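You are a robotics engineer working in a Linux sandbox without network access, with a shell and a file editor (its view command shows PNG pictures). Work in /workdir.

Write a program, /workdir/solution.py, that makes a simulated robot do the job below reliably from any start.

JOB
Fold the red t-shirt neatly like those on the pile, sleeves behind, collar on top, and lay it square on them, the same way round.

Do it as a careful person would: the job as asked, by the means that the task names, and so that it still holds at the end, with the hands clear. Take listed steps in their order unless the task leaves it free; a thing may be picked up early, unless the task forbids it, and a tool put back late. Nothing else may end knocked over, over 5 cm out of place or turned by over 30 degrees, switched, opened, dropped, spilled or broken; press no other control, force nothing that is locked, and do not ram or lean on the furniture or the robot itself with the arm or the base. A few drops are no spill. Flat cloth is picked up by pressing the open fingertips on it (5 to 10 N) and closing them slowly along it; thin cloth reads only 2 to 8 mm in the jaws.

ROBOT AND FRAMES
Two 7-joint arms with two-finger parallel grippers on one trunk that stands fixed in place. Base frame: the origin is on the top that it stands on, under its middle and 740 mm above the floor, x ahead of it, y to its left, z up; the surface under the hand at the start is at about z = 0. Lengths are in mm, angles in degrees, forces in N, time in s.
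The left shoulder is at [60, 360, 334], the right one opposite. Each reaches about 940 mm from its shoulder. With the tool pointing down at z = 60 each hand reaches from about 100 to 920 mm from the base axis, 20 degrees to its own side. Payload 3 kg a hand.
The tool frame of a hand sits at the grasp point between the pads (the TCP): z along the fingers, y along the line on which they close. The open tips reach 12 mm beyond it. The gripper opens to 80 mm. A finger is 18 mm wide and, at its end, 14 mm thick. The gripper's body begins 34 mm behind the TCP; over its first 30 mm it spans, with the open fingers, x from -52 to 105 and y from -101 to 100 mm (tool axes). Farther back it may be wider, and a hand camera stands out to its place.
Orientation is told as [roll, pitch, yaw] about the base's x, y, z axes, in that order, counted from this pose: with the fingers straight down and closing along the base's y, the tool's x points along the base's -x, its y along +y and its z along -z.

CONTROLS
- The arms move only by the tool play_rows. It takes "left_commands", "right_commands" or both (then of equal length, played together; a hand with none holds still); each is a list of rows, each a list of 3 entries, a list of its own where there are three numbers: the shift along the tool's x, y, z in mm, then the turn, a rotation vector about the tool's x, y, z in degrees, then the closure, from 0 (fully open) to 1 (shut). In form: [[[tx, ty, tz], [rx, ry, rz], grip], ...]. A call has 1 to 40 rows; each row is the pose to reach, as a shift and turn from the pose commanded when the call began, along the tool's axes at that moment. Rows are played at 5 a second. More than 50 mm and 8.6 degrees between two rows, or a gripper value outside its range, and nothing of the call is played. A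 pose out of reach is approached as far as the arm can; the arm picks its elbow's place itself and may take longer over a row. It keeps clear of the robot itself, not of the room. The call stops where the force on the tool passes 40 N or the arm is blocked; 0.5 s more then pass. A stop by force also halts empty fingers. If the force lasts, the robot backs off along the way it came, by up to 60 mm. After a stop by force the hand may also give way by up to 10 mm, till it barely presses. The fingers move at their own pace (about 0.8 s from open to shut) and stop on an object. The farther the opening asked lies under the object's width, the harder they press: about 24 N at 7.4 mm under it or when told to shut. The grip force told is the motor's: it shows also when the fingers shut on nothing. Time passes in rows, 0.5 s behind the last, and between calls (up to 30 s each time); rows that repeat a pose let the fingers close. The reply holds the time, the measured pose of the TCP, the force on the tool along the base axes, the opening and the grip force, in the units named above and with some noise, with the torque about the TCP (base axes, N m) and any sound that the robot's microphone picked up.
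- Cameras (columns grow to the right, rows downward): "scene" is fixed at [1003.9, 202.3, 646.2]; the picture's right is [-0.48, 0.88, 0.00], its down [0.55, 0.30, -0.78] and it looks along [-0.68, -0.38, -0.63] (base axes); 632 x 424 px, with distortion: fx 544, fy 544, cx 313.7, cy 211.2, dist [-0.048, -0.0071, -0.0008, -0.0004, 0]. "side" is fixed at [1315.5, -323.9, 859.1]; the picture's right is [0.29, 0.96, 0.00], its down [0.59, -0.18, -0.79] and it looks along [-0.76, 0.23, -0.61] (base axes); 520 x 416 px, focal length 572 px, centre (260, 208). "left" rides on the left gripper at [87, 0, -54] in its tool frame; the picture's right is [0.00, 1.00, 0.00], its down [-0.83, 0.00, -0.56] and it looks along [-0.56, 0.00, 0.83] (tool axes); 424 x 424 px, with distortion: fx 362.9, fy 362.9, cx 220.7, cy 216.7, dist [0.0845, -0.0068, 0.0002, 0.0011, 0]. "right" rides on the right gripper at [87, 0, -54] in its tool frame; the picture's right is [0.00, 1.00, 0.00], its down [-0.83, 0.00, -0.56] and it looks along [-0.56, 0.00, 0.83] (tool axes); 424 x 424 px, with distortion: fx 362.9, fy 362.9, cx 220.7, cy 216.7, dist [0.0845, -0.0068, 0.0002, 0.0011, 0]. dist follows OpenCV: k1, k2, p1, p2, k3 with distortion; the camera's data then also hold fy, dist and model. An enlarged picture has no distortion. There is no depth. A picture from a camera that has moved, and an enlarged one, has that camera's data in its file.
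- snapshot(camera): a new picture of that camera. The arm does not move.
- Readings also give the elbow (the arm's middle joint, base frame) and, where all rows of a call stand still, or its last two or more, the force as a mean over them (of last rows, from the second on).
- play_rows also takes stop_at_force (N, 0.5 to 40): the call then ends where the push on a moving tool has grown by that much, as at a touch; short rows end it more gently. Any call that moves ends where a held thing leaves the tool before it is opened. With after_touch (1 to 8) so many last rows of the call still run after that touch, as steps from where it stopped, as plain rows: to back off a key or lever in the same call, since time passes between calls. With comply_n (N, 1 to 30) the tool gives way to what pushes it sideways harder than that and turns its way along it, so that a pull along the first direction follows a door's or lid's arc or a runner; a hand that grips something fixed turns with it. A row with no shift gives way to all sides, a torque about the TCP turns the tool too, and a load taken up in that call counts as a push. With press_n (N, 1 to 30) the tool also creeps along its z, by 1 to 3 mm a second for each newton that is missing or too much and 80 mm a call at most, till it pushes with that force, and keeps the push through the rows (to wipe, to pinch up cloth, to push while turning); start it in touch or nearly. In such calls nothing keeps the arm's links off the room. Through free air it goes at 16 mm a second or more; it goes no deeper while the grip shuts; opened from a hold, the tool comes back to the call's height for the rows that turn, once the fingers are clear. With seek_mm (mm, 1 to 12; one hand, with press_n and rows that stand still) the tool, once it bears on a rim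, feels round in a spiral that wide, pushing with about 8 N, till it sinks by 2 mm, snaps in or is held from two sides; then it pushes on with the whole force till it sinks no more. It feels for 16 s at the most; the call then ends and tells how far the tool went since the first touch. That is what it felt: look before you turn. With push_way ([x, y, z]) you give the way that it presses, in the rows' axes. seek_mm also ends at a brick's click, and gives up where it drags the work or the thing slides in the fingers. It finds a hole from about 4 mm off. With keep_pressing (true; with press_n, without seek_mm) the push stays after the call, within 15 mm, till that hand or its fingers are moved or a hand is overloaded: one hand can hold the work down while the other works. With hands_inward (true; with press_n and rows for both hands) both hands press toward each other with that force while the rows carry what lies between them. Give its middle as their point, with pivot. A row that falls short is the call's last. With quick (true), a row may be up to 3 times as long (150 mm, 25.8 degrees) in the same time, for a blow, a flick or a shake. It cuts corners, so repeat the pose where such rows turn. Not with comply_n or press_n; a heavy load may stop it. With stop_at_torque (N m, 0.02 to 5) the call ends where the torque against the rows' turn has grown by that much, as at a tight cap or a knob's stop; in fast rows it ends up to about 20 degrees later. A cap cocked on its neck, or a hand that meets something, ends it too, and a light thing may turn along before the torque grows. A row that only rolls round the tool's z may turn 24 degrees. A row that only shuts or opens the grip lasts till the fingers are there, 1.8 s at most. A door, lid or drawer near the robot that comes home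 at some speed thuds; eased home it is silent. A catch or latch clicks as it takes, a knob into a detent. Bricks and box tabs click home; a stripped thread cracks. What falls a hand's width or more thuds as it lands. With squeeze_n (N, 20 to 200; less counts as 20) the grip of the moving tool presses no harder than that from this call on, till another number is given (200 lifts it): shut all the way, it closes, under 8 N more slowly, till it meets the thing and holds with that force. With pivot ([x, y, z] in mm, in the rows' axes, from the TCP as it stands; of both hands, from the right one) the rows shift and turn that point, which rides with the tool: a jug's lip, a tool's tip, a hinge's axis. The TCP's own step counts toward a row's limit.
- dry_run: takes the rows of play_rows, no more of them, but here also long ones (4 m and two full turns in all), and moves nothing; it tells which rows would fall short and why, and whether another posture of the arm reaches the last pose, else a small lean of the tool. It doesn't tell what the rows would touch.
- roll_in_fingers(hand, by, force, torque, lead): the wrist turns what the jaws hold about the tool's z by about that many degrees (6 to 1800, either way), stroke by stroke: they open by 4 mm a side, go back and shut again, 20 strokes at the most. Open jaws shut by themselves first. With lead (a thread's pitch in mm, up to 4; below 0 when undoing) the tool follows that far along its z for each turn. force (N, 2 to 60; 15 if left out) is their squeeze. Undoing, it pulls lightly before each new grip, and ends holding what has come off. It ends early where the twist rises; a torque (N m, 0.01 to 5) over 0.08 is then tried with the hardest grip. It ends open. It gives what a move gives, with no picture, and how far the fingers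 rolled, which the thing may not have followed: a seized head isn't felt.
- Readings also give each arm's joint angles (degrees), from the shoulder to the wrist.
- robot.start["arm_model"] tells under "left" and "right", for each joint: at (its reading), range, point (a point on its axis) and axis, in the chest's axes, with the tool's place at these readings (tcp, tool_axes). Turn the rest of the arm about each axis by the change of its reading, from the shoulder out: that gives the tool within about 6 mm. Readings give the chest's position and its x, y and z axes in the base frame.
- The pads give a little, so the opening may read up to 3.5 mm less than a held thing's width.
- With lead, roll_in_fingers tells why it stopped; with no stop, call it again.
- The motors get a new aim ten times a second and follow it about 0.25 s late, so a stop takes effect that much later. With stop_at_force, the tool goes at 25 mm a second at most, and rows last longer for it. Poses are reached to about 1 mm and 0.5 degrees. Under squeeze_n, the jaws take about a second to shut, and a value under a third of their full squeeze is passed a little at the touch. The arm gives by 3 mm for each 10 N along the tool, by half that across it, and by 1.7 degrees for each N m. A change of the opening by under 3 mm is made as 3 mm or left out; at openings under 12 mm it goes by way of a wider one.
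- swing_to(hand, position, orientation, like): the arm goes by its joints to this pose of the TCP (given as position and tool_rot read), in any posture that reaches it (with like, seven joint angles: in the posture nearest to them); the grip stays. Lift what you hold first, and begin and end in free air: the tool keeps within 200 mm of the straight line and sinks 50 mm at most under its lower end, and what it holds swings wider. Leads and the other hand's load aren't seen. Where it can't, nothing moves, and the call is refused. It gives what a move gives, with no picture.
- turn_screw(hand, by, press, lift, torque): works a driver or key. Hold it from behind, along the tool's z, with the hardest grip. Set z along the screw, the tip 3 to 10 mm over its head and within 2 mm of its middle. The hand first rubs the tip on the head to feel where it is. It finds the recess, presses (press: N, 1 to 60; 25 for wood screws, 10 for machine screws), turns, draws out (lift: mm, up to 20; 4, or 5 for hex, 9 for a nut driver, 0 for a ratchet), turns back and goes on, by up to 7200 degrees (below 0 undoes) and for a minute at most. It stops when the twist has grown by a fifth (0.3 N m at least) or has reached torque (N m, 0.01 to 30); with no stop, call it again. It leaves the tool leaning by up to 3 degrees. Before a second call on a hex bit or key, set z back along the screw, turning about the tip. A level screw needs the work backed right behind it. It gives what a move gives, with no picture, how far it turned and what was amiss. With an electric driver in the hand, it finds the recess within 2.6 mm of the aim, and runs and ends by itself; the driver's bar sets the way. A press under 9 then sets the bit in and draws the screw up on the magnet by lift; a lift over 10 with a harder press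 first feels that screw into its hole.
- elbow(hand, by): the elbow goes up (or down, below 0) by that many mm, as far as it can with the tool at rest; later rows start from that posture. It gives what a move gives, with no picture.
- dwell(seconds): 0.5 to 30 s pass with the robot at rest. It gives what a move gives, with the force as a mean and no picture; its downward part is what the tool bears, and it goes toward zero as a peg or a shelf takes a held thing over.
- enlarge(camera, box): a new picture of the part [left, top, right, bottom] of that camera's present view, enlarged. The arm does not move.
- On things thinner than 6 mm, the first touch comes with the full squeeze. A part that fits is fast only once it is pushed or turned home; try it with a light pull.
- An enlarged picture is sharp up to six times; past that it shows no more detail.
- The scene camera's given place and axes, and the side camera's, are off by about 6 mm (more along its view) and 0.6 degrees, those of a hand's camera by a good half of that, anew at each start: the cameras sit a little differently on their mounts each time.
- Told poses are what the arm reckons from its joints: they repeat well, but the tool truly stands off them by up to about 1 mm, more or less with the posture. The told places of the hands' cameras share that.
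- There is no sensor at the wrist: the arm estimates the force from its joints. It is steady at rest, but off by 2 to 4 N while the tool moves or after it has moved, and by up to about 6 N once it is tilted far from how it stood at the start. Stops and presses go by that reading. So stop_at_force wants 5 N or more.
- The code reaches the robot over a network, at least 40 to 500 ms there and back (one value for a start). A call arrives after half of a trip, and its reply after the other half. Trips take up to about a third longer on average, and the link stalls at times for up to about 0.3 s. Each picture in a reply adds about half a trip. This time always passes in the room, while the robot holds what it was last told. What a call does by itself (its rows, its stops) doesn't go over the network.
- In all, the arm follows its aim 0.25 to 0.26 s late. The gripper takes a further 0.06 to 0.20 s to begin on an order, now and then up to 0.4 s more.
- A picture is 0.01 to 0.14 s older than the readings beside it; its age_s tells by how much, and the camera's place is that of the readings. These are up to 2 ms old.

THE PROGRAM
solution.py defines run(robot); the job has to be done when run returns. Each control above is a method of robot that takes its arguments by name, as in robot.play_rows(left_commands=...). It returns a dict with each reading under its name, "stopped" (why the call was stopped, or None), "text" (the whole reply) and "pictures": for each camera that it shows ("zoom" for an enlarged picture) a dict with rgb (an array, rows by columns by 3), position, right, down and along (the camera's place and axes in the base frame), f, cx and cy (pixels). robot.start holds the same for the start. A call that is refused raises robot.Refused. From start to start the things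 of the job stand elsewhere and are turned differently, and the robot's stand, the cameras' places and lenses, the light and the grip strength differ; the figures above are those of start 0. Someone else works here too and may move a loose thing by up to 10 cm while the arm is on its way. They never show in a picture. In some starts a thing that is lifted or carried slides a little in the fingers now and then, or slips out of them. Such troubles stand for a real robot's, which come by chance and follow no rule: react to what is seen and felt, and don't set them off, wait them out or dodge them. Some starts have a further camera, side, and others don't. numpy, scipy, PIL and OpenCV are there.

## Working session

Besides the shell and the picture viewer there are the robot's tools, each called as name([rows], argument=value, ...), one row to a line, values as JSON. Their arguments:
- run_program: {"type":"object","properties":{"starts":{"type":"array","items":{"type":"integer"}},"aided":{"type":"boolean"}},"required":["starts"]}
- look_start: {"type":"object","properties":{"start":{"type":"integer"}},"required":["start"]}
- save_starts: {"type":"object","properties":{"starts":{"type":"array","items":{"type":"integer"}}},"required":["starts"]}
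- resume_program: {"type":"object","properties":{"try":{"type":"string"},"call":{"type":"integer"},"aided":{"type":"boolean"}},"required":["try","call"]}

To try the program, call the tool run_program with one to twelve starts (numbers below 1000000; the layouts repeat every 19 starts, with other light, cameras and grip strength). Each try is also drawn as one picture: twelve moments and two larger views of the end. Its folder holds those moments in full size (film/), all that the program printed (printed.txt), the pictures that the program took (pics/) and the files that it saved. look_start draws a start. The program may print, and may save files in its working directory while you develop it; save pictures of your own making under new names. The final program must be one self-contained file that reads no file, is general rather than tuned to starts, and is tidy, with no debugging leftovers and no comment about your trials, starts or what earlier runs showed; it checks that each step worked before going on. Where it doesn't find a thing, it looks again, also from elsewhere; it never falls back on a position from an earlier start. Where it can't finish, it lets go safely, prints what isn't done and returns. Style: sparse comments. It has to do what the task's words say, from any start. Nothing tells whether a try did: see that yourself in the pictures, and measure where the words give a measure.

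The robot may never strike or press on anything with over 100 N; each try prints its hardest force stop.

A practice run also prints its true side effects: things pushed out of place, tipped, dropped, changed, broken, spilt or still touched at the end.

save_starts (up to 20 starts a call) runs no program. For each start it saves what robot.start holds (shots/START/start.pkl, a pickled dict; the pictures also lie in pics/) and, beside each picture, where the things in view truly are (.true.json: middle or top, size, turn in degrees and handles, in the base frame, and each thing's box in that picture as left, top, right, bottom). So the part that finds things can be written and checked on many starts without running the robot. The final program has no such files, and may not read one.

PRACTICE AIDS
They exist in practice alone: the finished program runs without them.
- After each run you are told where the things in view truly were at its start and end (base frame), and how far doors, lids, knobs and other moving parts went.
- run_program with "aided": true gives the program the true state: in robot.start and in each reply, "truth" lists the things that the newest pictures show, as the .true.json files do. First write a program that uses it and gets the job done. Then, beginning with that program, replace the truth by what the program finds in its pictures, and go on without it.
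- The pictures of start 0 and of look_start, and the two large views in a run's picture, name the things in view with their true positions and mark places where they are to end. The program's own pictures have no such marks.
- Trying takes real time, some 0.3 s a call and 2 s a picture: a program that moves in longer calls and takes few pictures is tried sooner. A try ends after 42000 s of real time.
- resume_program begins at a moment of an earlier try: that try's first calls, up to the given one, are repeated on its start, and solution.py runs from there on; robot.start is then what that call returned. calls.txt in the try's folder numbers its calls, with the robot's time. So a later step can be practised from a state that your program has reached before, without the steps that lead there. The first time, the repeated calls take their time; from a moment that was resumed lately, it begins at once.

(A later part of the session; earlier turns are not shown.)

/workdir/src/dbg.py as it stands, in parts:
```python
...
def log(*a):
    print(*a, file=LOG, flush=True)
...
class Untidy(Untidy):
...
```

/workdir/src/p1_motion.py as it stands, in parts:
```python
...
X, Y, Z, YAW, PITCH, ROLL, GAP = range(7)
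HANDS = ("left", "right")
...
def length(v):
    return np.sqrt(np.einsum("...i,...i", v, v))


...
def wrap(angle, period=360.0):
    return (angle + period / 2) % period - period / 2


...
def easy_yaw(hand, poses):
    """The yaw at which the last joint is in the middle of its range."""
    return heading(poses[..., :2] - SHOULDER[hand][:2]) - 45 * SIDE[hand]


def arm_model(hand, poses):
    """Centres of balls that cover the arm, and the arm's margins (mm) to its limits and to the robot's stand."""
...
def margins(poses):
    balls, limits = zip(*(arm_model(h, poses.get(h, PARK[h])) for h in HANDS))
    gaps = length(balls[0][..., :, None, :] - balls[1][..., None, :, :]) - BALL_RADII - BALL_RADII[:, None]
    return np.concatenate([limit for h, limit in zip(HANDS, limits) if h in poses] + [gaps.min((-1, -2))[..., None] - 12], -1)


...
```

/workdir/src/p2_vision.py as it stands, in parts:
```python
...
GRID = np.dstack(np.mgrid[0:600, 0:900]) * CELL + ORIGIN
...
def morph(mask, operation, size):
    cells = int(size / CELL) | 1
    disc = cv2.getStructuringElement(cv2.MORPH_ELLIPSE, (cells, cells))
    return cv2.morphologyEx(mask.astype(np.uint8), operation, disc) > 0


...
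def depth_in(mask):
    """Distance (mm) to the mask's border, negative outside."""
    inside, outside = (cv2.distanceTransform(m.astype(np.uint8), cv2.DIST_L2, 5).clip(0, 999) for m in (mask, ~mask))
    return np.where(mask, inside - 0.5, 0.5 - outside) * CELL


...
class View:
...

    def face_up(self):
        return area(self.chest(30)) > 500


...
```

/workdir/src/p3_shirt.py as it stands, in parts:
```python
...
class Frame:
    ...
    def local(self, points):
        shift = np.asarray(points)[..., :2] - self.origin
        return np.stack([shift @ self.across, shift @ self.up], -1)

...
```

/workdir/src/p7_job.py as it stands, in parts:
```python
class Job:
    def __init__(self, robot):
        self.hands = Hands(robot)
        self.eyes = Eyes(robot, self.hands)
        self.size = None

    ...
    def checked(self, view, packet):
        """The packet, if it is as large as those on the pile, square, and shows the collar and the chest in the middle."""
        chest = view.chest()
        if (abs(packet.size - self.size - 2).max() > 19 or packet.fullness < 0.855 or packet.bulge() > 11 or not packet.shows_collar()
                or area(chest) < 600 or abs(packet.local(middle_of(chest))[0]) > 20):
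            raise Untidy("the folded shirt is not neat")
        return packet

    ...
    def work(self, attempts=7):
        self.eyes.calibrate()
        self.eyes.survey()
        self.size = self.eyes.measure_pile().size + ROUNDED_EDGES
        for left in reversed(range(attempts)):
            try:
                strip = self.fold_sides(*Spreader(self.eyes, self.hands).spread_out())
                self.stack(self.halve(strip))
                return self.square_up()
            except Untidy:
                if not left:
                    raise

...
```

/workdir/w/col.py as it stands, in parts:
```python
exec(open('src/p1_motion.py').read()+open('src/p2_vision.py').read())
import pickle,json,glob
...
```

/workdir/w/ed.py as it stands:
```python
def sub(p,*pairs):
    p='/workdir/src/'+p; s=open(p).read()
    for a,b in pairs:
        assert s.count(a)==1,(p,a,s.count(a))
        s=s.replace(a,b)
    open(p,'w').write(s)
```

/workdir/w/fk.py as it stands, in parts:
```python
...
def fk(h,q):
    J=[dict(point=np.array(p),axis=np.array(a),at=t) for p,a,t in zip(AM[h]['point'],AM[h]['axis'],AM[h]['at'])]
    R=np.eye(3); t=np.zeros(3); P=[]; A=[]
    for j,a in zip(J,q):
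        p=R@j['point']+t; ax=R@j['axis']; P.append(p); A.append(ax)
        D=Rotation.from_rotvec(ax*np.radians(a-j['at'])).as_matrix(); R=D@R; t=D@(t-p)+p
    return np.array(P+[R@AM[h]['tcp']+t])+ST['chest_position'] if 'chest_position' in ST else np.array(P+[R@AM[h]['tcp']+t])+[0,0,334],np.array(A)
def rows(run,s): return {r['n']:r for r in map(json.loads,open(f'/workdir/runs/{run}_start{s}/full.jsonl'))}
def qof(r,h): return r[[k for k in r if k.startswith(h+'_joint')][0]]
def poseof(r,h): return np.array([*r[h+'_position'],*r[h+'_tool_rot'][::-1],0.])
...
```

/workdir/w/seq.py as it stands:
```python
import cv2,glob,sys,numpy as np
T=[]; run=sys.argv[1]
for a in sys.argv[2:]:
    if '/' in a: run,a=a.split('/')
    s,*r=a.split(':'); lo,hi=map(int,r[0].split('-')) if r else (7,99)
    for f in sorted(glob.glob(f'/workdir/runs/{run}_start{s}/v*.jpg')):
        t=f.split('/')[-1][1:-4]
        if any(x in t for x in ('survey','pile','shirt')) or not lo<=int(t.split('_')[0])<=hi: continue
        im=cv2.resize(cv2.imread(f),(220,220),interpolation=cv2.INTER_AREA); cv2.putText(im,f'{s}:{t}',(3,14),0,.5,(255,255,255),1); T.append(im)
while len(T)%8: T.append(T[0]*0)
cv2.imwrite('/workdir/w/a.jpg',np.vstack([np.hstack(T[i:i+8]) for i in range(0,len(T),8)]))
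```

View /workdir/w/a.jpg

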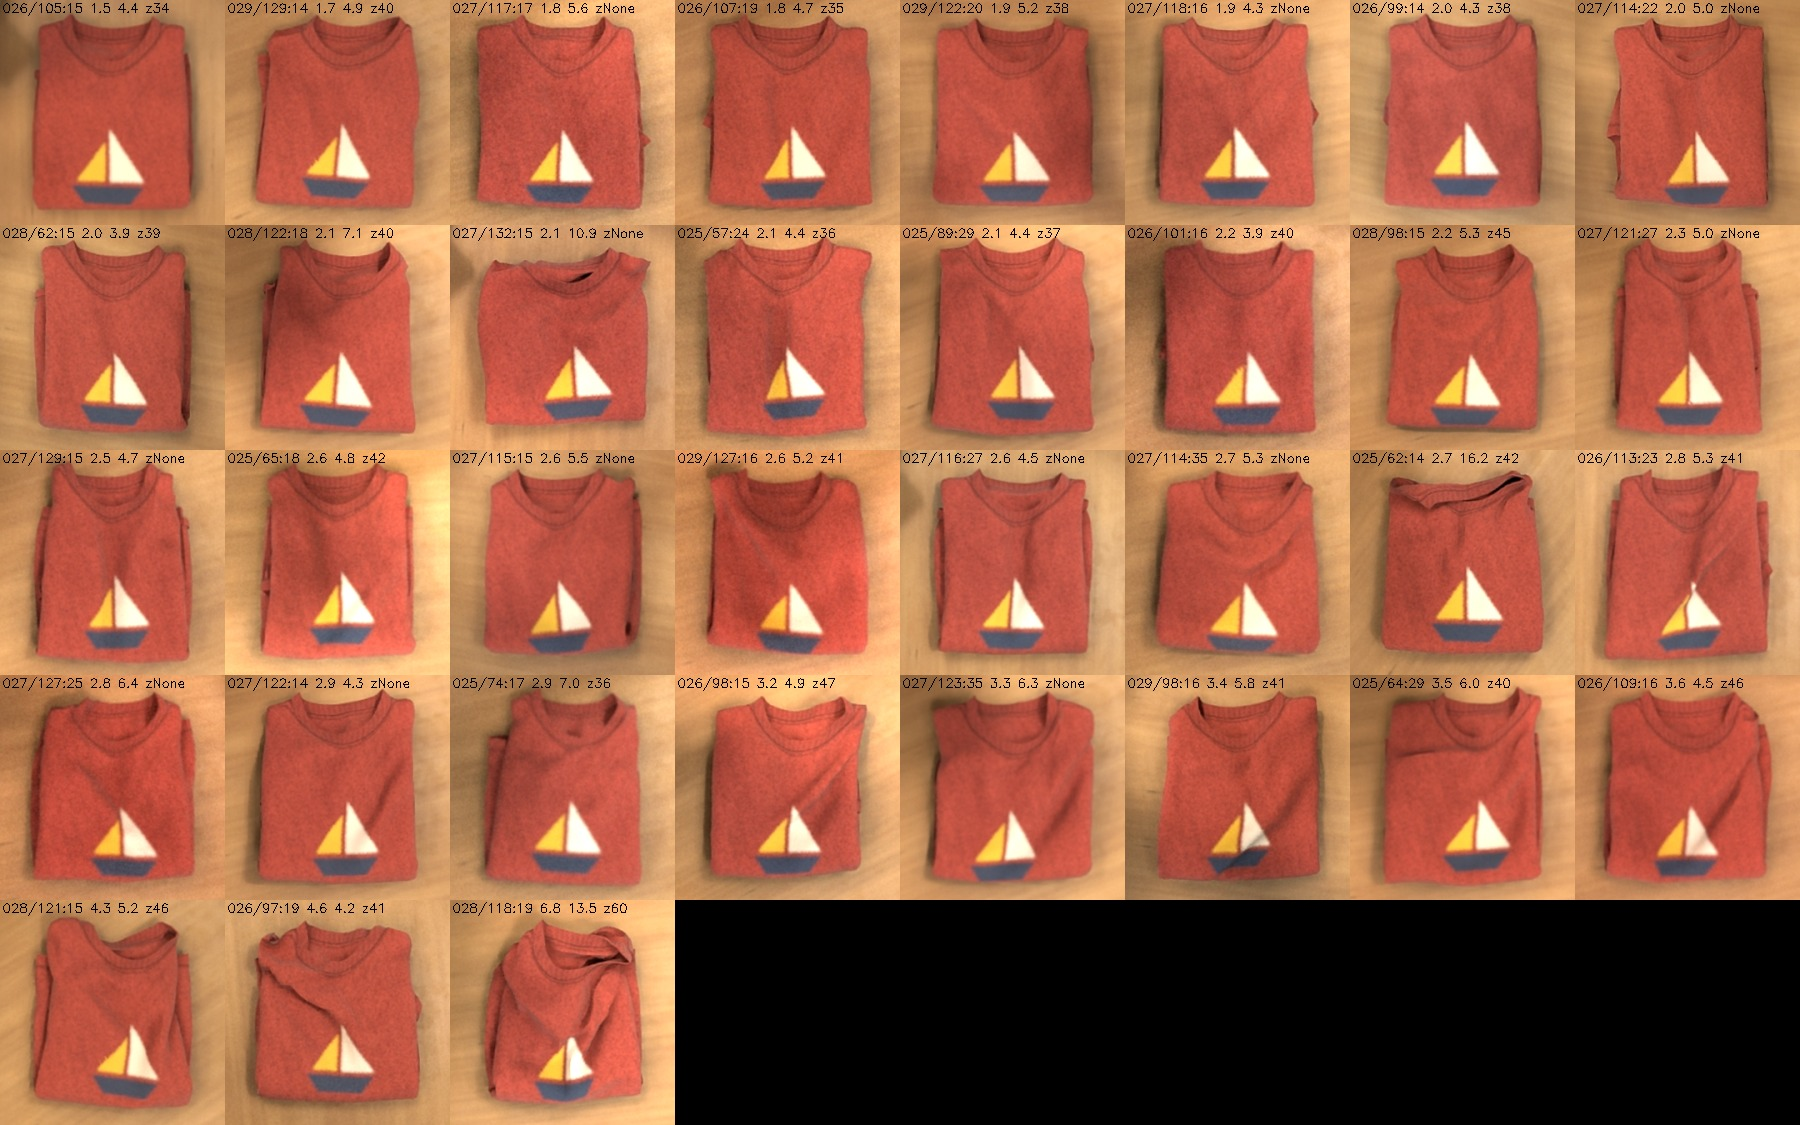

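```bash
cd /workdir; python w/t59.py slide; cp w/a.jpg w/b.jpg; python w/t59.py pile; python -c "
import cv2,numpy as np
cv2.imwrite('w/a.jpg',np.vstack([cv2.imread('w/b.jpg'),cv2.imread('w/a.jpg')]))"
```

```text
23
44
```

View /workdir/w/a.jpg

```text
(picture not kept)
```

```bash
cd /workdir; cat > /tmp/e.py <<'E'
exec(open('/workdir/w/ed.py').read())
sub('p2_vision.py',('''    def face_up(self):''','''    def roughness(self, region):
        """How unevenly (%) the plain cloth in the region is shaded."""
        plain = ((depth_in(self.shirt) > 6) & ~morph(self.motif, cv2.MORPH_DILATE, 12)).astype(np.float32)
        shade = np.log(self.rgb[..., 0].astype(np.float32) + 6) * plain
        fine, coarse = (cv2.GaussianBlur(shade, (0, 0), blur) / (cv2.GaussianBlur(plain, (0, 0), blur) + 1e-6) for blur in (1, 5))
        return 100 * (fine - coarse)[region & (plain > 0)].std()

    def face_up(self):'''))
sub('p7_job.py',
('''        """The packet, if it is as large as those on the pile, square, and shows the collar and the chest in the middle."""
        chest = view.chest()
''','''        """The packet, if it is as large as those on the pile, square and smooth, with the collar and the chest in the middle."""
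        chest, neck = view.chest(), length((packet.local(GRID) - [0, packet.size[1]]) / [68, 78]) < 1
'''),
('''            raise Untidy("the folded shirt is not neat")
''','''            raise Untidy("the folded shirt is not square")
        if view.roughness(~neck & (depth_in(view.shirt) > 14)) > 3.7 + 0.3 * self.attempt or view.roughness(neck) > 9 + self.attempt:
            raise Untidy("the folded shirt is creased")
'''),
('self.size = None','self.size, self.attempt = None, 0'),
('for left in reversed(range(attempts)):','for self.attempt in range(attempts):'),
('if not left:','if self.attempt == attempts - 1:'))
E
python /tmp/e.py
for r in 025 026 027; do for d in runs/${r}_*; do grep -q '^DONE' $d/log.txt && echo $d $(grep measured $d/log.txt | tail -1 | cut -d']' -f2- | cut -c1-110); done; done; python w/seq.py 029 124:5-15 123:8-15 027/132:5-13 027/132:20-29 027/116:8-24
```

```text
runs/025_start57 89 [203, 231] 0.895 bulge 6 True 2716.0 [[-94, 88], [-97, 91], [-100, 94], [-99, 99]]
runs/025_start62 89 [185, 231] 0.927 bulge 3 True 2536.0 [[-91, 87], [-88, 90], [-89, 91], [-88, 86]]
runs/025_start64 88 [189, 228] 0.92 bulge 3 True 2664.0 [[-87, 89], [-89, 93], [-93, 93], [-87, 89]]
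runs/025_start65 88 [189, 230] 0.91 bulge 5 True 2744.0 [[-83, 91], [-94, 92], [-88, 93], [-82, 92]]
runs/025_start74 87 [195, 228] 0.897 bulge 3 True 2792.0 [[-89, 91], [-95, 92], [-96, 95], [-81, 93]]
runs/025_start89 90 [204, 238] 0.889 bulge 6 True 2920.0 [[-96, 87], [-99, 89], [-101, 95], [-98, 98]]
runs/026_start101 93 [190, 229] 0.897 bulge 6 True 2684.0 [[-80, 88], [-83, 90], [-87, 93], [-92, 93]]
runs/026_start105 139 [190, 229] 0.919 bulge 3 True 2660.0 [[-90, 88], [-92, 92], [-92, 94], [-89, 91]]
runs/026_start107 91 [203, 225] 0.897 bulge 7 True 2596.0 [[-91, 93], [-91, 95], [-94, 98], [-95, 97]]
runs/026_start109 85 [196, 229] 0.905 bulge 4 True 2464.0 [[-93, 93], [-95, 92], [-96, 97], [-93, 94]]
runs/026_start113 135 [208, 233] 0.892 bulge 7 True 2892.0 [[-103, 88], [-103, 94], [-102, 99], [-102, 98]]
runs/026_start98 91 [190, 212] 0.899 bulge 9 True 2440.0 [[-89, 82], [-91, 85], [-92, 86], [-91, 93]]
runs/026_start99 88 [194, 230] 0.901 bulge 8 True 2780.0 [[-85, 91], [-85, 93], [-94, 94], [-90, 96]]
runs/027_start114 90 [200, 222] 0.909 bulge 3 True 2104.0 [[-97, 93], [-97, 99], [-96, 98], [-94, 96]]
runs/027_start115 95 [189, 219] 0.902 bulge 6 True 1824.0 [[-87, 81], [-90, 88], [-94, 91], [-90, 94]]
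runs/027_start116 131 [192, 214] 0.916 bulge 5 True 2348.0 [[-83, 88], [-89, 94], [-95, 95], [-90, 93]]
runs/027_start117 91 [208, 227] 0.882 bulge 11 True 2624.0 [[-103, 89], [-100, 104], [-103, 93], [-101, 87]]
runs/027_start122 88 [188, 226] 0.913 bulge 3 True 2500.0 [[-93, 91], [-89, 89], [-93, 89], [-89, 93]]
runs/027_start123 87 [191, 222] 0.909 bulge 4 True 2200.0 [[-91, 90], [-90, 91], [-92, 92], [-96, 95]]
runs/027_start129 92 [199, 233] 0.905 bulge 5 True 2808.0 [[-88, 88], [-99, 97], [-95, 97], [-89, 92]]
```

View /workdir/w/a.jpg

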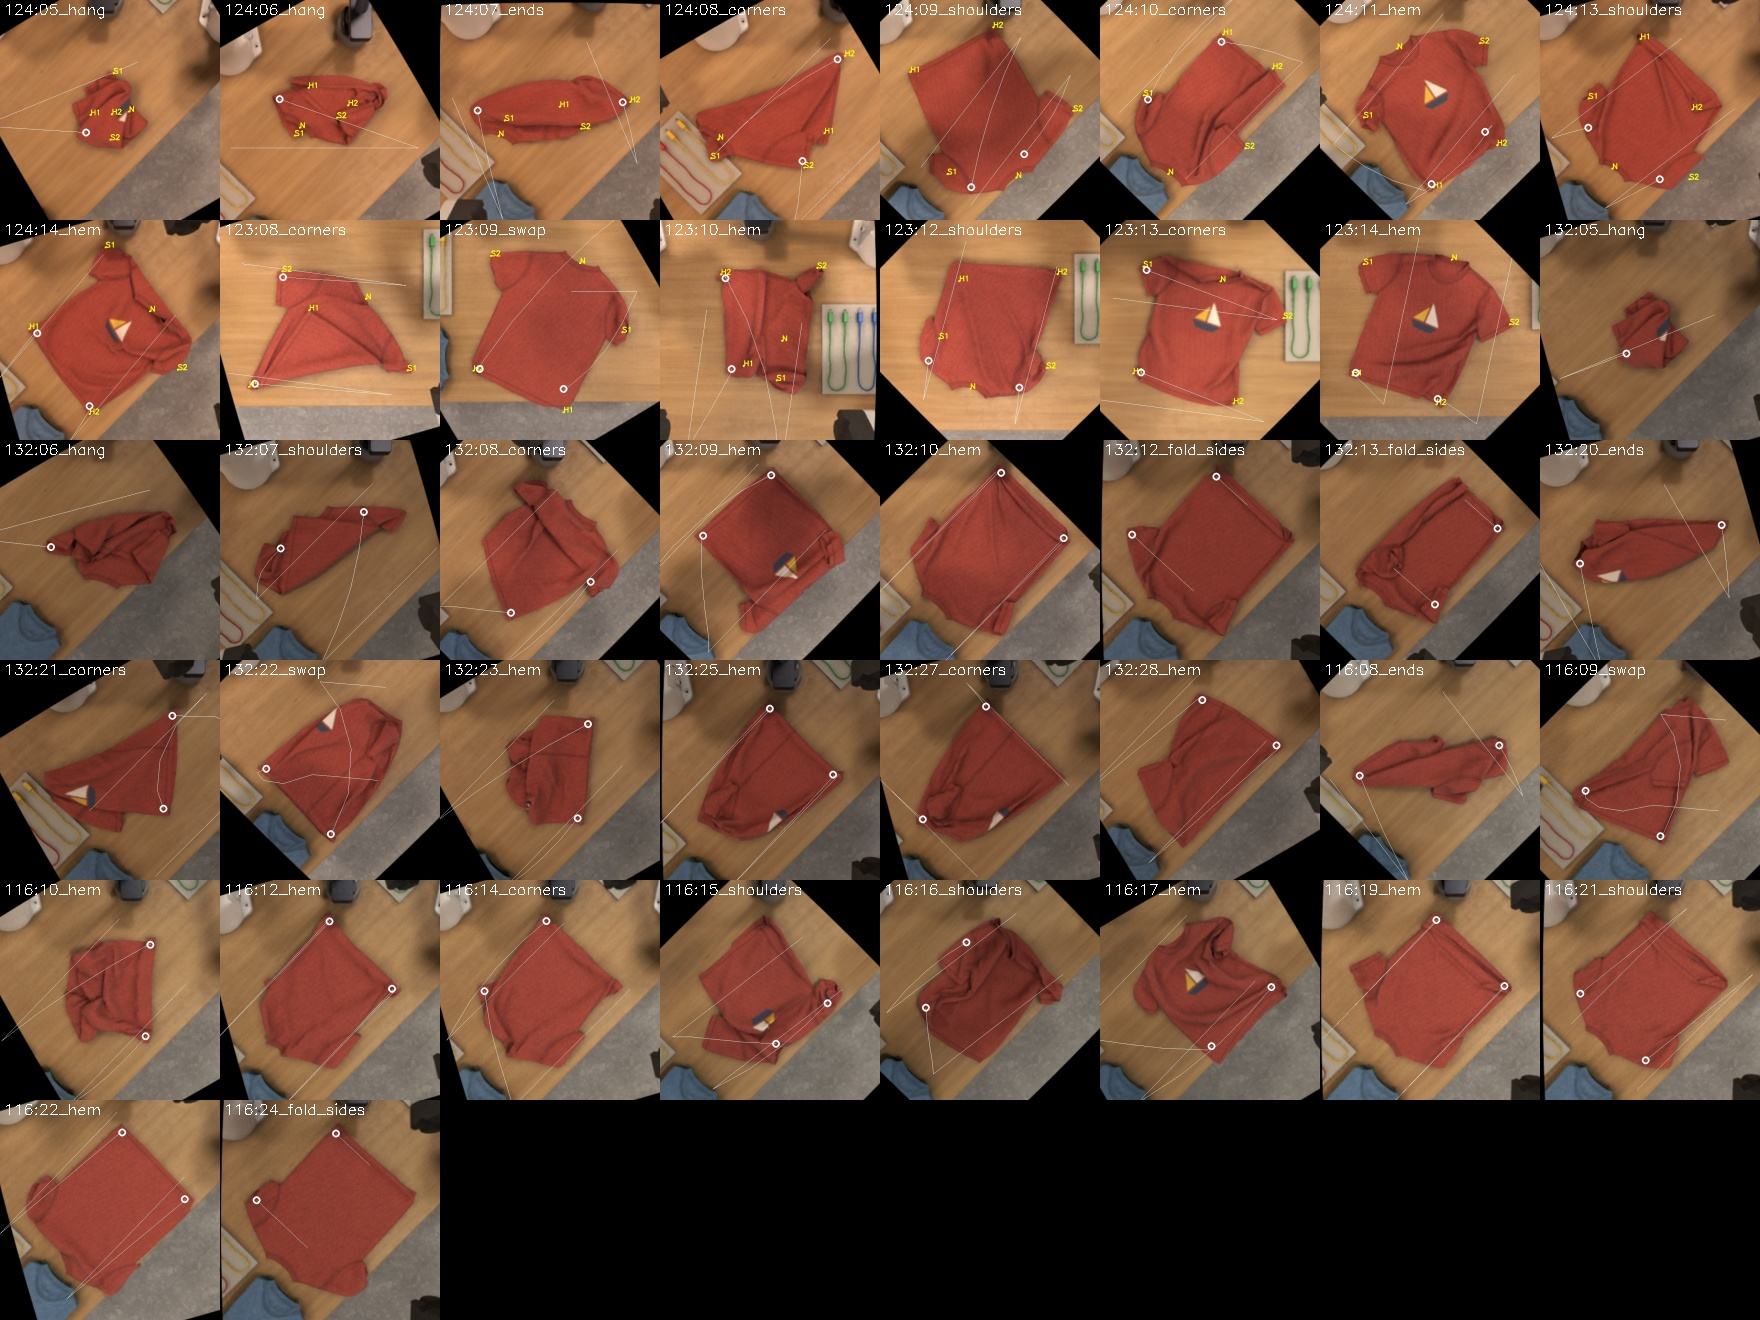

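```bash
cd /workdir; grep -h -B3 -A3 "leant" runs/02[5-9]_*/log.txt | cut -c1-420 | head -40; grep -l leant runs/*/log.txt; ls runs/029_start127 | tr '\n' ' '; ls runs/029_start127/pics | head -5; ls pics | head -5; df -h /workdir | tail -1; head -5 runs/029_start127/calls.txt | cut -c1-200
```

```text
 #161 travel n10 R4069 t404.8 l[559, -147] z97.8 w46.9 F1 r[451, -248] z99.5 w45.6 F0 
 #162 pinch n6 R4098 t407.8 l[560, -150] z29.3 w46.5 F14 r[451, -247] z23.7 w45.6 F2 
 #163 press n5 R4142 t409.5 l[560, -150] z29.6 w46.5 F10 r[451, -247] z17.5 w45.6 F5 
 #164 press n3 R4178 t410.8 r[451, -247] z16.8 w45.6 F11 !!['the right forearm leant on something, up to 11 N']
 #165 pinch n6 R4210 t411.8 l[556, -146] z23.6 w9.7 F0 r[450, -244] z17.8 w13.0 F4 !!['the right forearm leant on something, up to 6 N', 'stopped in row 3 (left hand): the arm was blocked (arm near the other arm); the commanded pose is now the measured one']
 #166 pinch n5 R4266 t414.1 l[540, -127] z36.8 w2.4 F1 r[431, -224] z22.6 w4.3 F1 
 #167 carry n17 R4392 t418.6 l[324, 122] z33.4 w2.4 F1 r[209, 21] z31.4 w4.3 F2 
 #168 let_go n10 R4488 t422.4 l[301, 149] z109.5 w46.3 F1 r[186, 47] z106.8 w46.2 F-1 
--
>> carry corners -6 {'l': [[426, -228, 14, -209, 0], [581, -81, 21, -228, 3]], 'r': [[98, -44, 14, 158, -9], [315, 185, 21, 123, -14]]}
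 #223 travel n25 R8205 t668.2 l[425, -228] z99.5 w30.5 F-0 r[101, -44] z98.9 w29.0 F2 
 #224 pinch n6 R8226 t672.4 l[425, -228] z23.0 w29.8 F0 r[99, -44] z23.4 w29.0 F2 
 #225 press n5 R8252 t674.4 l[426, -230] z15.7 w29.8 F1 r[99, -44] z18.0 w29.0 F1 !!['the right forearm leant on something, up to 30 N', 'stopped in row 5 (right hand): the arm was blocked; the commanded pose is now the measured one']
 #226 press n3 R8276 t675.8 l[427, -230] z14.9 w29.8 F8 
 #227 pinch n6 R8293 t676.7 l[427, -230] z15.7 w13.2 F2 r[99, -44] z18.1 w19.0 F1 !!["stopped in row 1 (right hand): the arm was blocked (arm near the robot's body); the commanded pose is now the measured one"]
 #228 pinch n5 R8309 t677.6 l[426, -230] z15.7 w12.5 F2 r[99, -44] z18.1 w13.0 F1 !!["stopped in row 1 (right hand): the arm was blocked (arm near the robot's body); the commanded pose is now the measured one"]
runs/008_start2/log.txt
runs/016_start20/log.txt
runs/026_start97/log.txt
runs/027_start132/log.txt
calls.txt film film.png full.jsonl log.txt o01.pkl o02.pkl o03.pkl o04.pkl o05.pkl o06.pkl o07.pkl o08.pkl o09.pkl o10.pkl o11.pkl o12.pkl o13.pkl o14.pkl o15.pkl o16.pkl pics printed.txt s16_packet_scene.jpg s16_packet_side.jpg solution.py v01_survey.jpg v02_survey.jpg v03_survey.jpg v04_pile.jpg v05_hang.jpg v06_hang.jpg v07_ends.jpg v08_shoulders.jpg v09_hem.jpg v10_shirt.jpg v11_sleeves.jpg v12_fold_sides.jpg v13_shirt.jpg v14_fold_sides.jpg v15_halve.jpg v16_shirt.jpg 000_left.json
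000_left.png
000_right.json
000_right.png
000_scene.json
/dev/vda        252G  3.8G   78G   5% /
1 5.0 s play_rows
2 5.2 s snapshot
3 5.5 s snapshot
4 10.2 s play_rows
5 10.4 s snapshot
```

```bash
cd /workdir; cat w/fk.py | head -30; grep -A12 "#228 pinch" runs/027_start132/log.txt | cut -c1-260; grep -B7 "#164 press" runs/026_start97/log.txt | cut -c1-260; grep -h -B4 -m1 leant runs/016_start20/log.txt | cut -c1-260; grep -c "near the robot's body" runs/02[5-9]_*/log.txt | grep -v ":0"
```

```text
exec(open('/workdir/w/lib.py').read())
ST=pickle.load(open('/workdir/shots/0/start.pkl','rb')); AM=ST['arm_model']
def fk(h,q):
    J=[dict(point=np.array(p),axis=np.array(a),at=t) for p,a,t in zip(AM[h]['point'],AM[h]['axis'],AM[h]['at'])]
    R=np.eye(3); t=np.zeros(3); P=[]; A=[]
    for j,a in zip(J,q):
        p=R@j['point']+t; ax=R@j['axis']; P.append(p); A.append(ax)
        D=Rotation.from_rotvec(ax*np.radians(a-j['at'])).as_matrix(); R=D@R; t=D@(t-p)+p
    return np.array(P+[R@AM[h]['tcp']+t])+ST['chest_position'] if 'chest_position' in ST else np.array(P+[R@AM[h]['tcp']+t])+[0,0,334],np.array(A)
def rows(run,s): return {r['n']:r for r in map(json.loads,open(f'/workdir/runs/{run}_start{s}/full.jsonl'))}
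def qof(r,h): return r[[k for k in r if k.startswith(h+'_joint')][0]]
def poseof(r,h): return np.array([*r[h+'_position'],*r[h+'_tool_rot'][::-1],0.])
if __name__=='__main__':
    for s,ns in ((20,(91,93,95,97,99)),(25,(134,143,144,152,153)),(37,(92,102,106)),(24,(230,231,232)),(40,(121,126))):
        R=rows('016',s)
        for n in ns:
            if n not in R: continue
            r=R[n]
            for h in HANDS:
                P,A=fk(h,qof(r,h)); b=arm_model(h,poseof(r,h))[0]
                print(s,n,h[0],np.round(qof(r,h)).astype(int),'tcp',P[-1].round(),'elb',np.round(r[h+'_elbow']),'wrist',P[5].round(),'model',b[0].round(),b[3].round())
 #228 pinch n5 R8309 t677.6 l[426, -230] z15.7 w12.5 F2 r[99, -44] z18.1 w13.0 F1 !!["stopped in row 1 (right hand): the arm was blocked (arm near the robot's body); the commanded pose is now the measured one"]
 #229 carry n12 R8355 t680.8 l[329, -334] z405.5 w2.5 F0 r[45, -86] z406.1 w2.2 F-2 
 #230 carry n4 R8374 t682.4 l[329, -333] z407.0 w2.5 F-2 r[45, -86] z405.3 w2.2 F-1 
 #231 carry n18 R8426 t686.8 l[580, -82] z19.7 w2.5 F-0 r[315, 185] z22.4 w2.2 F1 
 #232 let_go n10 R8454 t689.6 l[592, -71] z95.5 w30.0 F-1 r[327, 197] z97.6 w30.0 F-1 
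 #233 rise elbow[226, -192, 560] R8456 t691.0 r[325, 197] z97.5 w30.0 F1 ['right hand out of reach, approached as far as the arm can: row 1']
 #234 travel n38 R8472 t699.4 l[430, 500] z259.4 w77.8 F-0 r[280, 13] z553.8 w79.0 F0 
== look 28 shirt call235 t699
   lay  22 0 True 3s
>> carry hem 6 {'r': [[168, -26, 14, 59, 5], [107, -49, 21, 34, 22]], 'l': [[300, 190, 14, -121, 15], [299, 149, 21, -128, 10]]}
 #236 travel n16 R8490 t707.9 l[300, 190] z99.6 w30.2 F-2 r[168, -26] z100.1 w30.0 F1 
 #237 pinch n6 R8498 t709.8 l[300, 190] z23.5 w30.2 F-1 r[168, -27] z22.4 w30.0 F1 
 #238 press n5 R8516 t711.6 l[301, 192] z16.7 w30.2 F1 r[168, -27] z15.2 w29.8 F4 
   measured [392, -67] 132 [195, 433] 0.906 bulge 5 False 0.0 [[-93, 88], [-96, 91], [-96, 94], [-91, 88]]
   strip [392, -67] -48 [195, 433] 0.906 [[-85, 91], [-92, 94], [-90, 97], [-96, 95], [-89, 93]]
>> carry halve 17 {'l': [[560, -149, 14, -138, -7], [324, 122, 33, -138, -4]], 'r': [[451, -248, 14, 41, -1], [209, 21, 33, 42, -4]]}
 #160 rise elbow[-3, -438, 645] R4060 t402.2 r[430, -500] z260.0 w78.5 F-1 ['right hand out of reach, approached as far as the arm can: row 1']
 #161 travel n10 R4069 t404.8 l[559, -147] z97.8 w46.9 F1 r[451, -248] z99.5 w45.6 F0 
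 #162 pinch n6 R4098 t407.8 l[560, -150] z29.3 w46.5 F14 r[451, -247] z23.7 w45.6 F2 
 #163 press n5 R4142 t409.5 l[560, -150] z29.6 w46.5 F10 r[451, -247] z17.5 w45.6 F5 
 #164 press n3 R4178 t410.8 r[451, -247] z16.8 w45.6 F11 !!['the right forearm leant on something, up to 11 N']
 #93 travel n19 R3095 t230.4 l[258, 54] z99.7 w29.4 F-0 r[300, -80] z98.6 w29.1 F0 
 #94 pinch n6 R3114 t232.2 l[260, 54] z22.7 w29.4 F1 r[299, -80] z23.4 w29.1 F1 
 #95 press n5 R3148 t233.7 l[260, 53] z17.4 w29.3 F8 r[299, -79] z17.1 w29.1 F4 
 #96 press n3 R3165 t234.5 r[299, -80] z17.7 w29.1 F0 !!['stopped in row 2 (left hand): the arm was blocked (hand on the other arm); the commanded pose is now the measured one']
 #97 press n3 R3190 t235.7 r[299, -79] z16.5 w29.0 F8 !!['the right forearm leant on something, up to 9 N']
runs/026_start113/log.txt:3
runs/027_start132/log.txt:2
```

View /workdir/runs/029_start124/pics/000_scene.png

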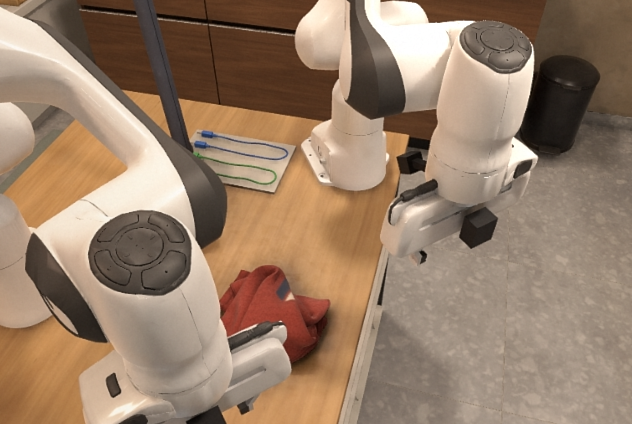

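```bash
cd /workdir; grep -B4 -A1 "near the robot's body" runs/026_start113/log.txt | cut -c1-230 | head -24; cat > w/t60.py <<'E'
__name__='x'; exec(open('/workdir/w/fk.py').read())
np.set_printoptions(suppress=True,linewidth=200)
for run,s,ns in (('027',132,(223,225,227,229,238)),('026',97,(164,165))):
    R=rows(run,s)
    for n in ns:
        r=R[n]; poses={}
        for h in HANDS:
            p=poseof(r,h); p[YAW]=easy_yaw(h,p)+wrap(p[YAW]-easy_yaw(h,p)); poses[h]=p
            P,A=fk(h,qof(r,h)); b,m=arm_model(h,p)
            print(s,n,h[0],np.round(qof(r,h)).astype(int),p[:6].round(),'elb',np.round(r[h+'_elbow']),'wrist',P[5].round(),'model',b[0].round(),b[3].round(),m.round())
        print('   gap',margins(poses)[-1].round())
E
python w/t60.py
```

```text
 #113 approach elbow[229, 103, 443] R3831 t324.4 l[258, -312] z100.3 w28.1 F-1 ['left hand out of reach, approached as far as the arm can: row 1']
 #114 pinch n6 R3862 t327.7 l[257, -312] z22.8 w28.1 F1 r[104, -56] z22.1 w27.0 F2 
 #115 press n5 R3906 t329.4 l[255, -311] z17.0 w28.4 F9 r[104, -56] z17.8 w26.7 F6 
 #116 press n3 R3928 t330.6 r[104, -56] z17.5 w27.0 F7 
 #117 pinch n6 R3940 t331.4 l[255, -311] z17.5 w18.4 F1 r[104, -56] z18.2 w20.0 F4 !!["stopped in row 1 (right hand): the arm was blocked (arm near the robot's body); the commanded pose is now the measured one"]
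 #118 pinch n5 R3955 t332.2 l[255, -311] z17.5 w11.3 F2 r[104, -56] z18.6 w13.2 F3 !!["stopped in row 1 (right hand): the arm was blocked (arm near the robot's body); the commanded pose is now the measured one"]
 #119 carry n15 R3981 t333.5 l[256, -310] z19.4 w1.6 F-2 r[105, -56] z19.6 w3.8 F2 !!["stopped in row 2 (right hand): the arm was blocked (arm near the robot's body); the commanded pose is now the measured one"]
 #120 let_go n10 R4060 t336.5 l[286, -277] z94.5 w27.8 F-0 r[136, -23] z95.0 w27.8 F0 
132 223 l [  48   42   12   92  -11   46 -145] [ 425. -228.  100. -209.   -0.   -0.] elb [229. 146. 513.] wrist [ 387. -148.  307.] model [203. 129. 516.] [ 378. -154.  307.] [384. 464. 100. 155. 693. 109. 283. 424. 184.]
132 223 r [118  -6 -36 171  22  13 -97] [101. -44.  99. 158.  -9.   0.] elb [  88. -310.  656.] wrist [  88. -133.  305.] model [  67. -308.  656.] [  92. -135.  304.] [  7.  87. 476. 383. 318.  43.  26.  47. 205.]
   gap 53.0
132 225 l [  49   52   11   89  -14   41 -143] [ 426. -230.   16. -209.    0.   -0.] elb [245. 124. 464.] wrist [ 390. -151.  223.] model [217. 106. 466.] [ 379. -156.  223.] [387. 467.  88. 155. 444.  99. 285. 427. 184.]
132 225 r [  50   21   37  164   45   -5 -119] [ 99. -44.  18. 158.  -9.  -0.] elb [ 135. -195.  606.] wrist [  60. -112.  229.] model [  67. -191.  614.] [  69. -122.  227.] [ 18.  98. 444. 384.  75.   5.  15.  58. 205.]
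   gap 63.0
132 227 l [  49   52   10   88  -14   41 -143] [ 427. -230.   16. -209.    0.   -1.] elb [244. 123. 463.] wrist [ 390. -152.  224.] model [217. 106. 465.] [ 380. -158.  223.] [388. 468.  87. 155. 445. 100. 286. 428. 183.]
132 227 r [  50   21   37  164   45   -5 -119] [ 99. -44.  18. 158.  -9.  -0.] elb [ 135. -195.  606.] wrist [  61. -112.  229.] model [  67. -192.  614.] [  69. -122.  227.] [ 18.  98. 444. 385.  75.   5.  15.  58. 205.]
   gap 63.0
132 229 l [  55   32   20   66  -12   74 -147] [ 329. -334.  406. -221.    8.    4.] elb [170. 152. 560.] wrist [ 293. -220.  596.] model [144. 143. 563.] [ 286. -222.  596.] [ 457.  484.   28.  152. 1663.  132.  237.  444.   69.]
132 229 r [ 60 -59  23 151  20  86 -68] [ 45. -86. 406. 139.  -0.   0.] elb [ -82. -546.  561.] wrist [  17. -170.  613.] model [  71. -566.  587.] [  50. -175.  613.] [ 115.   46.  370.  471. 1196.  132.   -0.    6.  248.]
   gap 25.0
132 238 l [ 26  16   3 160 -81  16 -13] [ 301.  192.   17. -121.   15.    0.] elb [206. 285. 616.] wrist [299. 228. 239.] model [194. 274. 619.] [258. 232. 234.] [ 16.  96. 449. 350.  47.  25. 211.  56. 382.]
132 238 r [ 48  20  16 157 -31  10  35] [168. -27.  15.  59.   5.  -0.] elb [ 165. -209.  604.] wrist [182. -98. 228.] model [ 115. -191.  608.] [147. -93. 229.] [ 61. 141. 405. 299.  99.  29.  36. 101. 202.]
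   gap 57.0
97 164 l [  2  77  61  79 -63  62 -68] [ 560. -150.   30. -139.   -7.    0.] elb [373. 274. 367.] wrist [549. -50. 231.] model [277. 150. 457.] [511. -76. 236.] [407. 487.  70. 330. 506. 106. 391. 447. 337.]
97 164 r [-136  -25  162  148   50   11  -62] [ 451. -247.   17.   40.   -1.    0.] elb [ 224. -237.  588.] wrist [ 367. -218.  223.] model [ 247. -306.  596.] [ 363. -272.  222.] [ 96. 176. 370. 412. 161.  21. 329. 136. 506.]
   gap 31.0
97 165 l [  2  77  60  80 -63  62 -68] [ 556. -146.   24. -138.   -7.   -0.] elb [374. 277. 366.] wrist [547. -47. 225.] model [277. 150. 457.] [508. -74. 231.] [403. 483.  73. 331. 483. 105. 388. 443. 337.]
97 165 r [-135  -24  161  148   50   11  -62] [ 450. -244.   18.   41.   -1.    0.] elb [ 222. -237.  590.] wrist [ 365. -216.  225.] model [ 246. -305.  597.] [ 362. -270.  223.] [ 95. 175. 371. 412. 163.  22. 327. 135. 504.]
   gap 30.0
```

```bash
cd /workdir; cat > w/t61.py <<'E'
__name__='x'; exec(open('/workdir/w/fk.py').read())
np.set_printoptions(suppress=True,linewidth=200); L=[]
for run in ('025','026','027','028','029'):
  for d in sorted(glob.glob(f'/workdir/runs/{run}_*')):
    s=int(d.split('start')[-1]); R=rows(run,s); name=''; best={}
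    for l in open(d+'/log.txt'):
        if l.startswith('== look'): k=int(l.split()[2]); name='look'
        if l.startswith('>>'): name=l.split()[2]
        m=re.match(r' #(\d+) (\w+)',l)
        if not m or int(m[1]) not in R: continue
        r=R[int(m[1])]
        for h in HANDS:
            p=poseof(r,h); b,mm=arm_model(h,p)
            if length(b[3,:2])<185:
                P,A=fk(h,qof(r,h)); key=(k if name else 0,h); bad='body' in l or 'leant' in l
                e=(round(length(P[5,:2])),round(length(b[3,:2])),f'{run}/{s}:{k if name else 0}',name,m[2],h[0],p[:6].round().astype(int).tolist(),int(qof(r,h)[4]),int(mm[6]),'BAD'*bad)
                if key not in best or (not bad,e[0])<(not best[key][-1],best[key][0]): best[key]=e
    L+=best.values()
for e in sorted(L)[:32]: print(*e)
print(len(L))
E
python w/t61.py
```

```text
100 163 027/116:22 hem press r [156, -22, 15, 43, 5, 0] 66 38 
104 155 026/97:9 hem tauten r [171, 36, 70, -7, 0, 0] 48 24 
106 154 029/124:8 corners press r [157, -6, 16, -19, 9, 0] 80 14 
112 110 025/78:13 fold_sides press l [103, -41, 18, 144, -13, -1] 11 -14 
116 164 026/97:13 shoulders carry r [142, -26, 400, 46, 0, 0] 33 17 
118 106 025/78:15 halve let_go r [116, 53, 109, 48, -4, -3] -19 -18 
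118 144 025/58:7 ends carry r [158, 40, 350, 59, 0, 0] 20 19 
118 161 027/124:9 hem carry r [121, -64, 22, 38, 18, 0] 57 17 
119 149 025/86:18 left pinch l [140, 12, 42, -48, 5, 0] 32 22 BAD
120 162 027/116:21 shoulders carry r [140, -24, 401, 45, 0, 0] 29 16 
121 126 025/67:14 halve let_go r [110, 5, 110, 40, 2, 0] 8 -3 
121 129 028/124:13 corners swing r [102, -5, 200, -147, -5, 0] 12 3 
121 135 027/116:12 hem press r [94, -41, 17, 31, 22, 0] 35 7 
122 130 027/132:9 hem let_go r [95, -22, 98, -146, -14, 0] 20 4 
122 135 027/132:25 hem press r [94, -43, 17, 32, 22, 0] 34 4 
123 134 026/94:11 corners carry r [86, 100, 37, 29, 22, 0] 53 8 
124 129 026/94:14 shoulders carry r [95, 77, 20, 17, 22, 0] 30 1 
124 130 027/116:14 corners swing r [112, 4, 200, -144, 0, 0] 6 4 
124 138 025/78:20 ends carry l [134, 5, 21, -59, 9, 0] 17 11 
124 164 026/113:19 shoulders carry r [143, -25, 401, 45, 0, 0] 27 18 
126 151 025/67:12 fold_sides carry l [165, -36, 24, -36, 0, 0] 23 24 
127 128 027/132:7 shoulders let_go r [116, 6, 97, 42, 3, 0] 3 2 
127 140 027/132:27 corners press r [99, -44, 18, 158, -9, 0] 45 15 BAD
127 141 025/75:19 corners carry r [70, 72, 406, -146, -22, -15] 33 15 
127 147 025/78:11 hem carry r [108, -45, 22, 33, 22, 0] 39 16 
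127 162 026/97:18 halve let_go r [186, 47, 107, 42, -4, 0] 28 36 
127 184 025/67:22 shoulders carry r [78, -147, 392, 60, 18, -6] 27 18 
128 114 027/132:14 halve let_go r [117, 42, 108, 48, -1, 0] -14 -10 
128 133 025/75:14 corners carry l [74, -94, 298, -21, 20, 6] 16 7 
128 161 026/105:10 hem press r [159, -1, 15, -28, -4, 0] 21 16 
131 113 026/105:14 halve let_go r [115, 33, 109, 45, -4, -3] -28 -14 
131 156 025/86:9 shoulders carry l [142, 9, 311, 143, -1, 0] 20 30 
270
```

```bash
cd /workdir; cat > w/t62.py <<'E'
__name__='x'; exec(open('/workdir/w/fk.py').read())
np.set_printoptions(suppress=True,linewidth=200); L=[]
for run in ('025','026','027','028','029'):
  for d in sorted(glob.glob(f'/workdir/runs/{run}_*')):
    s=int(d.split('start')[-1]); R=rows(run,s); name=''; best={}
    for l in open(d+'/log.txt'):
        if l.startswith('== look'): k=int(l.split()[2]); name='look'
        if l.startswith('>>'): name=l.split()[2]+l.split()[3]
        m=re.match(r' #(\d+) (\w+)',l)
        if not m or int(m[1]) not in R: continue
        r=R[int(m[1])]
        for h in HANDS:
            q=qof(r,h); bad=('body' in l or 'leant' in l) and h in l
            if q[5]<6 or bad:
                p=poseof(r,h); p[YAW]=easy_yaw(h,p)+wrap(p[YAW]-easy_yaw(h,p)); b,mm=arm_model(h,p); key=(k,h)
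                e=(round(q[5]),f'{run}/{s}:{k}',name,m[2],h[0],p[:6].round().astype(int).tolist(),np.round(q).astype(int).tolist(),'bend',int(mm[5]),'post',int(mm[6]),'BAD'*bad)
                if key not in best or (not bad,e[0])<(not best[key][-1],best[key][0]): best[key]=e
    L+=best.values()
for i,e in enumerate(sorted(L)):
    if i<22 or e[-1]: print(*e)
print(len(L))
E
python w/t62.py
```

```text
-22 025/58:25 halve5 press r [260, -61, 18, 109, -14, -4] [7, 34, 52, 159, 52, -22, -109] bend -6 post 78 
-17 026/113:15 fold_sides-8 pinch r [104, -56, 18, 134, -9, 0] [36, 28, 50, 166, 53, -17, -105] bend -9 post 16 BAD
-13 025/74:7 shoulders2 press r [294, -88, 16, 1, -14, 0] [-90, -26, 145, 163, -14, -13, 71] bend 0 post 141 
-5 027/132:27 corners-6 press r [99, -44, 18, 158, -9, 0] [50, 21, 37, 164, 45, -5, -119] bend 4 post 15 BAD
-4 025/58:24 halve4 pinch r [256, -65, 86, 109, -14, -4] [164, -11, -110, 169, 14, -4, -70] bend 6 post 108 
-2 027/116:14 corners4 press r [104, -46, 16, 126, 2, 0] [90, 17, -6, 166, 3, -2, -44] bend 4 post 7 
-1 025/86:16 corners15 press l [283, 160, 16, 56, -14, -1] [-87, -22, 143, 168, 5, -1, 108] bend 24 post 167 
-1 026/107:18 halve16 carry r [183, -40, 33, 70, -3, 12] [22, 20, 40, 164, 10, -1, -20] bend 20 post 55 
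-1 029/124:14 hem5 carry l [294, 140, 21, 46, 10, 0] [8, 19, 32, 166, 17, -1, 67] bend 16 post 171 
-1 029/129:13 halve11 carry r [200, -11, 33, 63, -4, 12] [22, 22, 34, 160, -14, -1, 5] bend 19 post 56 
0 025/74:16 halve10 carry r [174, -41, 32, 69, -2, 12] [25, 19, 41, 164, 19, 0, -24] bend 21 post 47 
0 025/75:10 corners8 pinch r [136, -55, 20, 14, 4, 0] [57, 16, 12, 166, -13, 0, 68] bend 8 post 22 
0 025/86:9 shoulders-6 press r [339, -254, 16, -64, 14, 0] [155, -21, -138, 166, 33, 0, 46] bend 25 post 263 
0 025/89:16 halve9 press r [236, -111, 17, 90, 4, 0] [62, 16, -8, 167, -12, 0, -24] bend 9 post 121 
0 026/101:15 halve19 carry l [254, 80, 32, -115, -11, -4] [9, 19, 38, 164, 1, 0, -71] bend 21 post 121 
0 026/97:11 hem7 carry l [298, 148, 22, -128, 10, 0] [84, 19, -30, 166, 11, 0, -85] bend 18 post 197 
0 026/98:14 halve17 carry r [192, -11, 34, 65, -4, 12] [20, 23, 34, 159, -28, 0, 14] bend 20 post 52 
0 027/114:34 halve18 carry l [279, 79, 32, -111, -11, -3] [5, 21, 33, 162, -24, 0, -52] bend 18 post 135 
0 027/122:13 halve21 carry l [269, 69, 32, -115, -11, -3] [10, 20, 35, 162, -8, 0, -64] bend 21 post 126 
0 027/127:13 halve18 carry l [259, 75, 32, -115, -11, -3] [10, 19, 36, 164, -1, 0, -70] bend 19 post 121 
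0 027/127:24 halve10 carry l [217, 46, 30, -102, -8, -6] [22, 20, 30, 163, -15, 0, -37] bend 16 post 82 
0 027/129:14 halve18 carry l [263, 64, 32, -117, -14, -3] [5, 22, 41, 162, 3, 0, -77] bend 25 post 121 
11 026/97:18 halve17 press r [451, -247, 17, 40, -1, 0] [-136, -25, 162, 148, 50, 11, -62] bend 21 post 329 BAD
15 025/86:18 leftside pinch l [140, 12, 42, -48, 5, 0] [-75, -14, 158, 158, 33, 15, 4] bend 40 post 22 BAD
36 025/78:10 corners-3 let_go l [76, -167, 23, -235, -12, 0] [68, 34, 18, 122, -8, 36, -144] bend 91 post 20 BAD
50 026/94:10 shoulders1 carry r [294, 69, 263, -35, -11, 18] [164, 57, -100, 142, 62, 50, 57] bend 78 post 91 BAD
62 026/97:18 halve17 pinch l [556, -146, 24, -138, -7, 0] [2, 77, 60, 80, -63, 62, -68] bend 105 post 388 BAD
218
```

```bash
cd /workdir; cat > w/t63.py <<'E'
import glob,re,sys,collections
L=[]
for run in sys.argv[1:]:
  for d in sorted(glob.glob(f'/workdir/runs/{run}_*')):
    s=d.split('start')[-1]; cur=None
    for l in open(d+'/log.txt'):
        if l.startswith('== look'): k=int(l.split()[2]); cur=None
        if l.startswith('>> carry'): cur=[int(l.split()[3]),l.split()[2],f'{run}/{s}:{k}',set()]; L.append(cur)
        if cur:
            for w in ('blocked','leant','carry failed'):
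                if w in l: cur[3].add(w)
            if '!![' in l and 'out of reach' in l: cur[3].add('oor')
for lo,hi in ((-99,-1),(0,4),(5,9),(10,14),(15,99)):
    S=[c for c in L if lo<=c[0]<=hi]; print(lo,hi,len(S),'trouble',sum(bool(c[3]) for c in S),'blocked',sum(bool(c[3]&{'blocked','leant'}) for c in S))
for c in sorted(L,key=lambda c:c[0]):
    if c[0]<2 or c[3]&{'blocked','leant'}: print(*c)
E
python w/t63.py 026 027 028 029
```

```text
-99 -1 12 trouble 2 blocked 2
0 4 14 trouble 2 blocked 0
5 9 23 trouble 2 blocked 0
10 14 32 trouble 3 blocked 0
15 99 477 trouble 20 blocked 1
-16 fold_sides 027/132:12 set()
-8 fold_sides 026/113:15 {'blocked', 'carry failed'}
-6 halve 027/132:14 set()
-6 corners 027/132:27 {'blocked', 'leant'}
-5 hem 026/113:13 set()
-4 swap 028/123:14 set()
-3 fold_sides 027/124:11 set()
-2 halve 026/105:14 set()
-2 corners 027/115:9 set()
-2 halve 027/124:13 set()
-1 hem 027/132:9 set()
-1 swap 029/123:9 set()
1 shoulders 026/94:10 {'oor', 'carry failed'}
1 shoulders 026/94:14 set()
1 ends 026/97:7 set()
17 halve 026/97:18 {'blocked', 'leant'}
```

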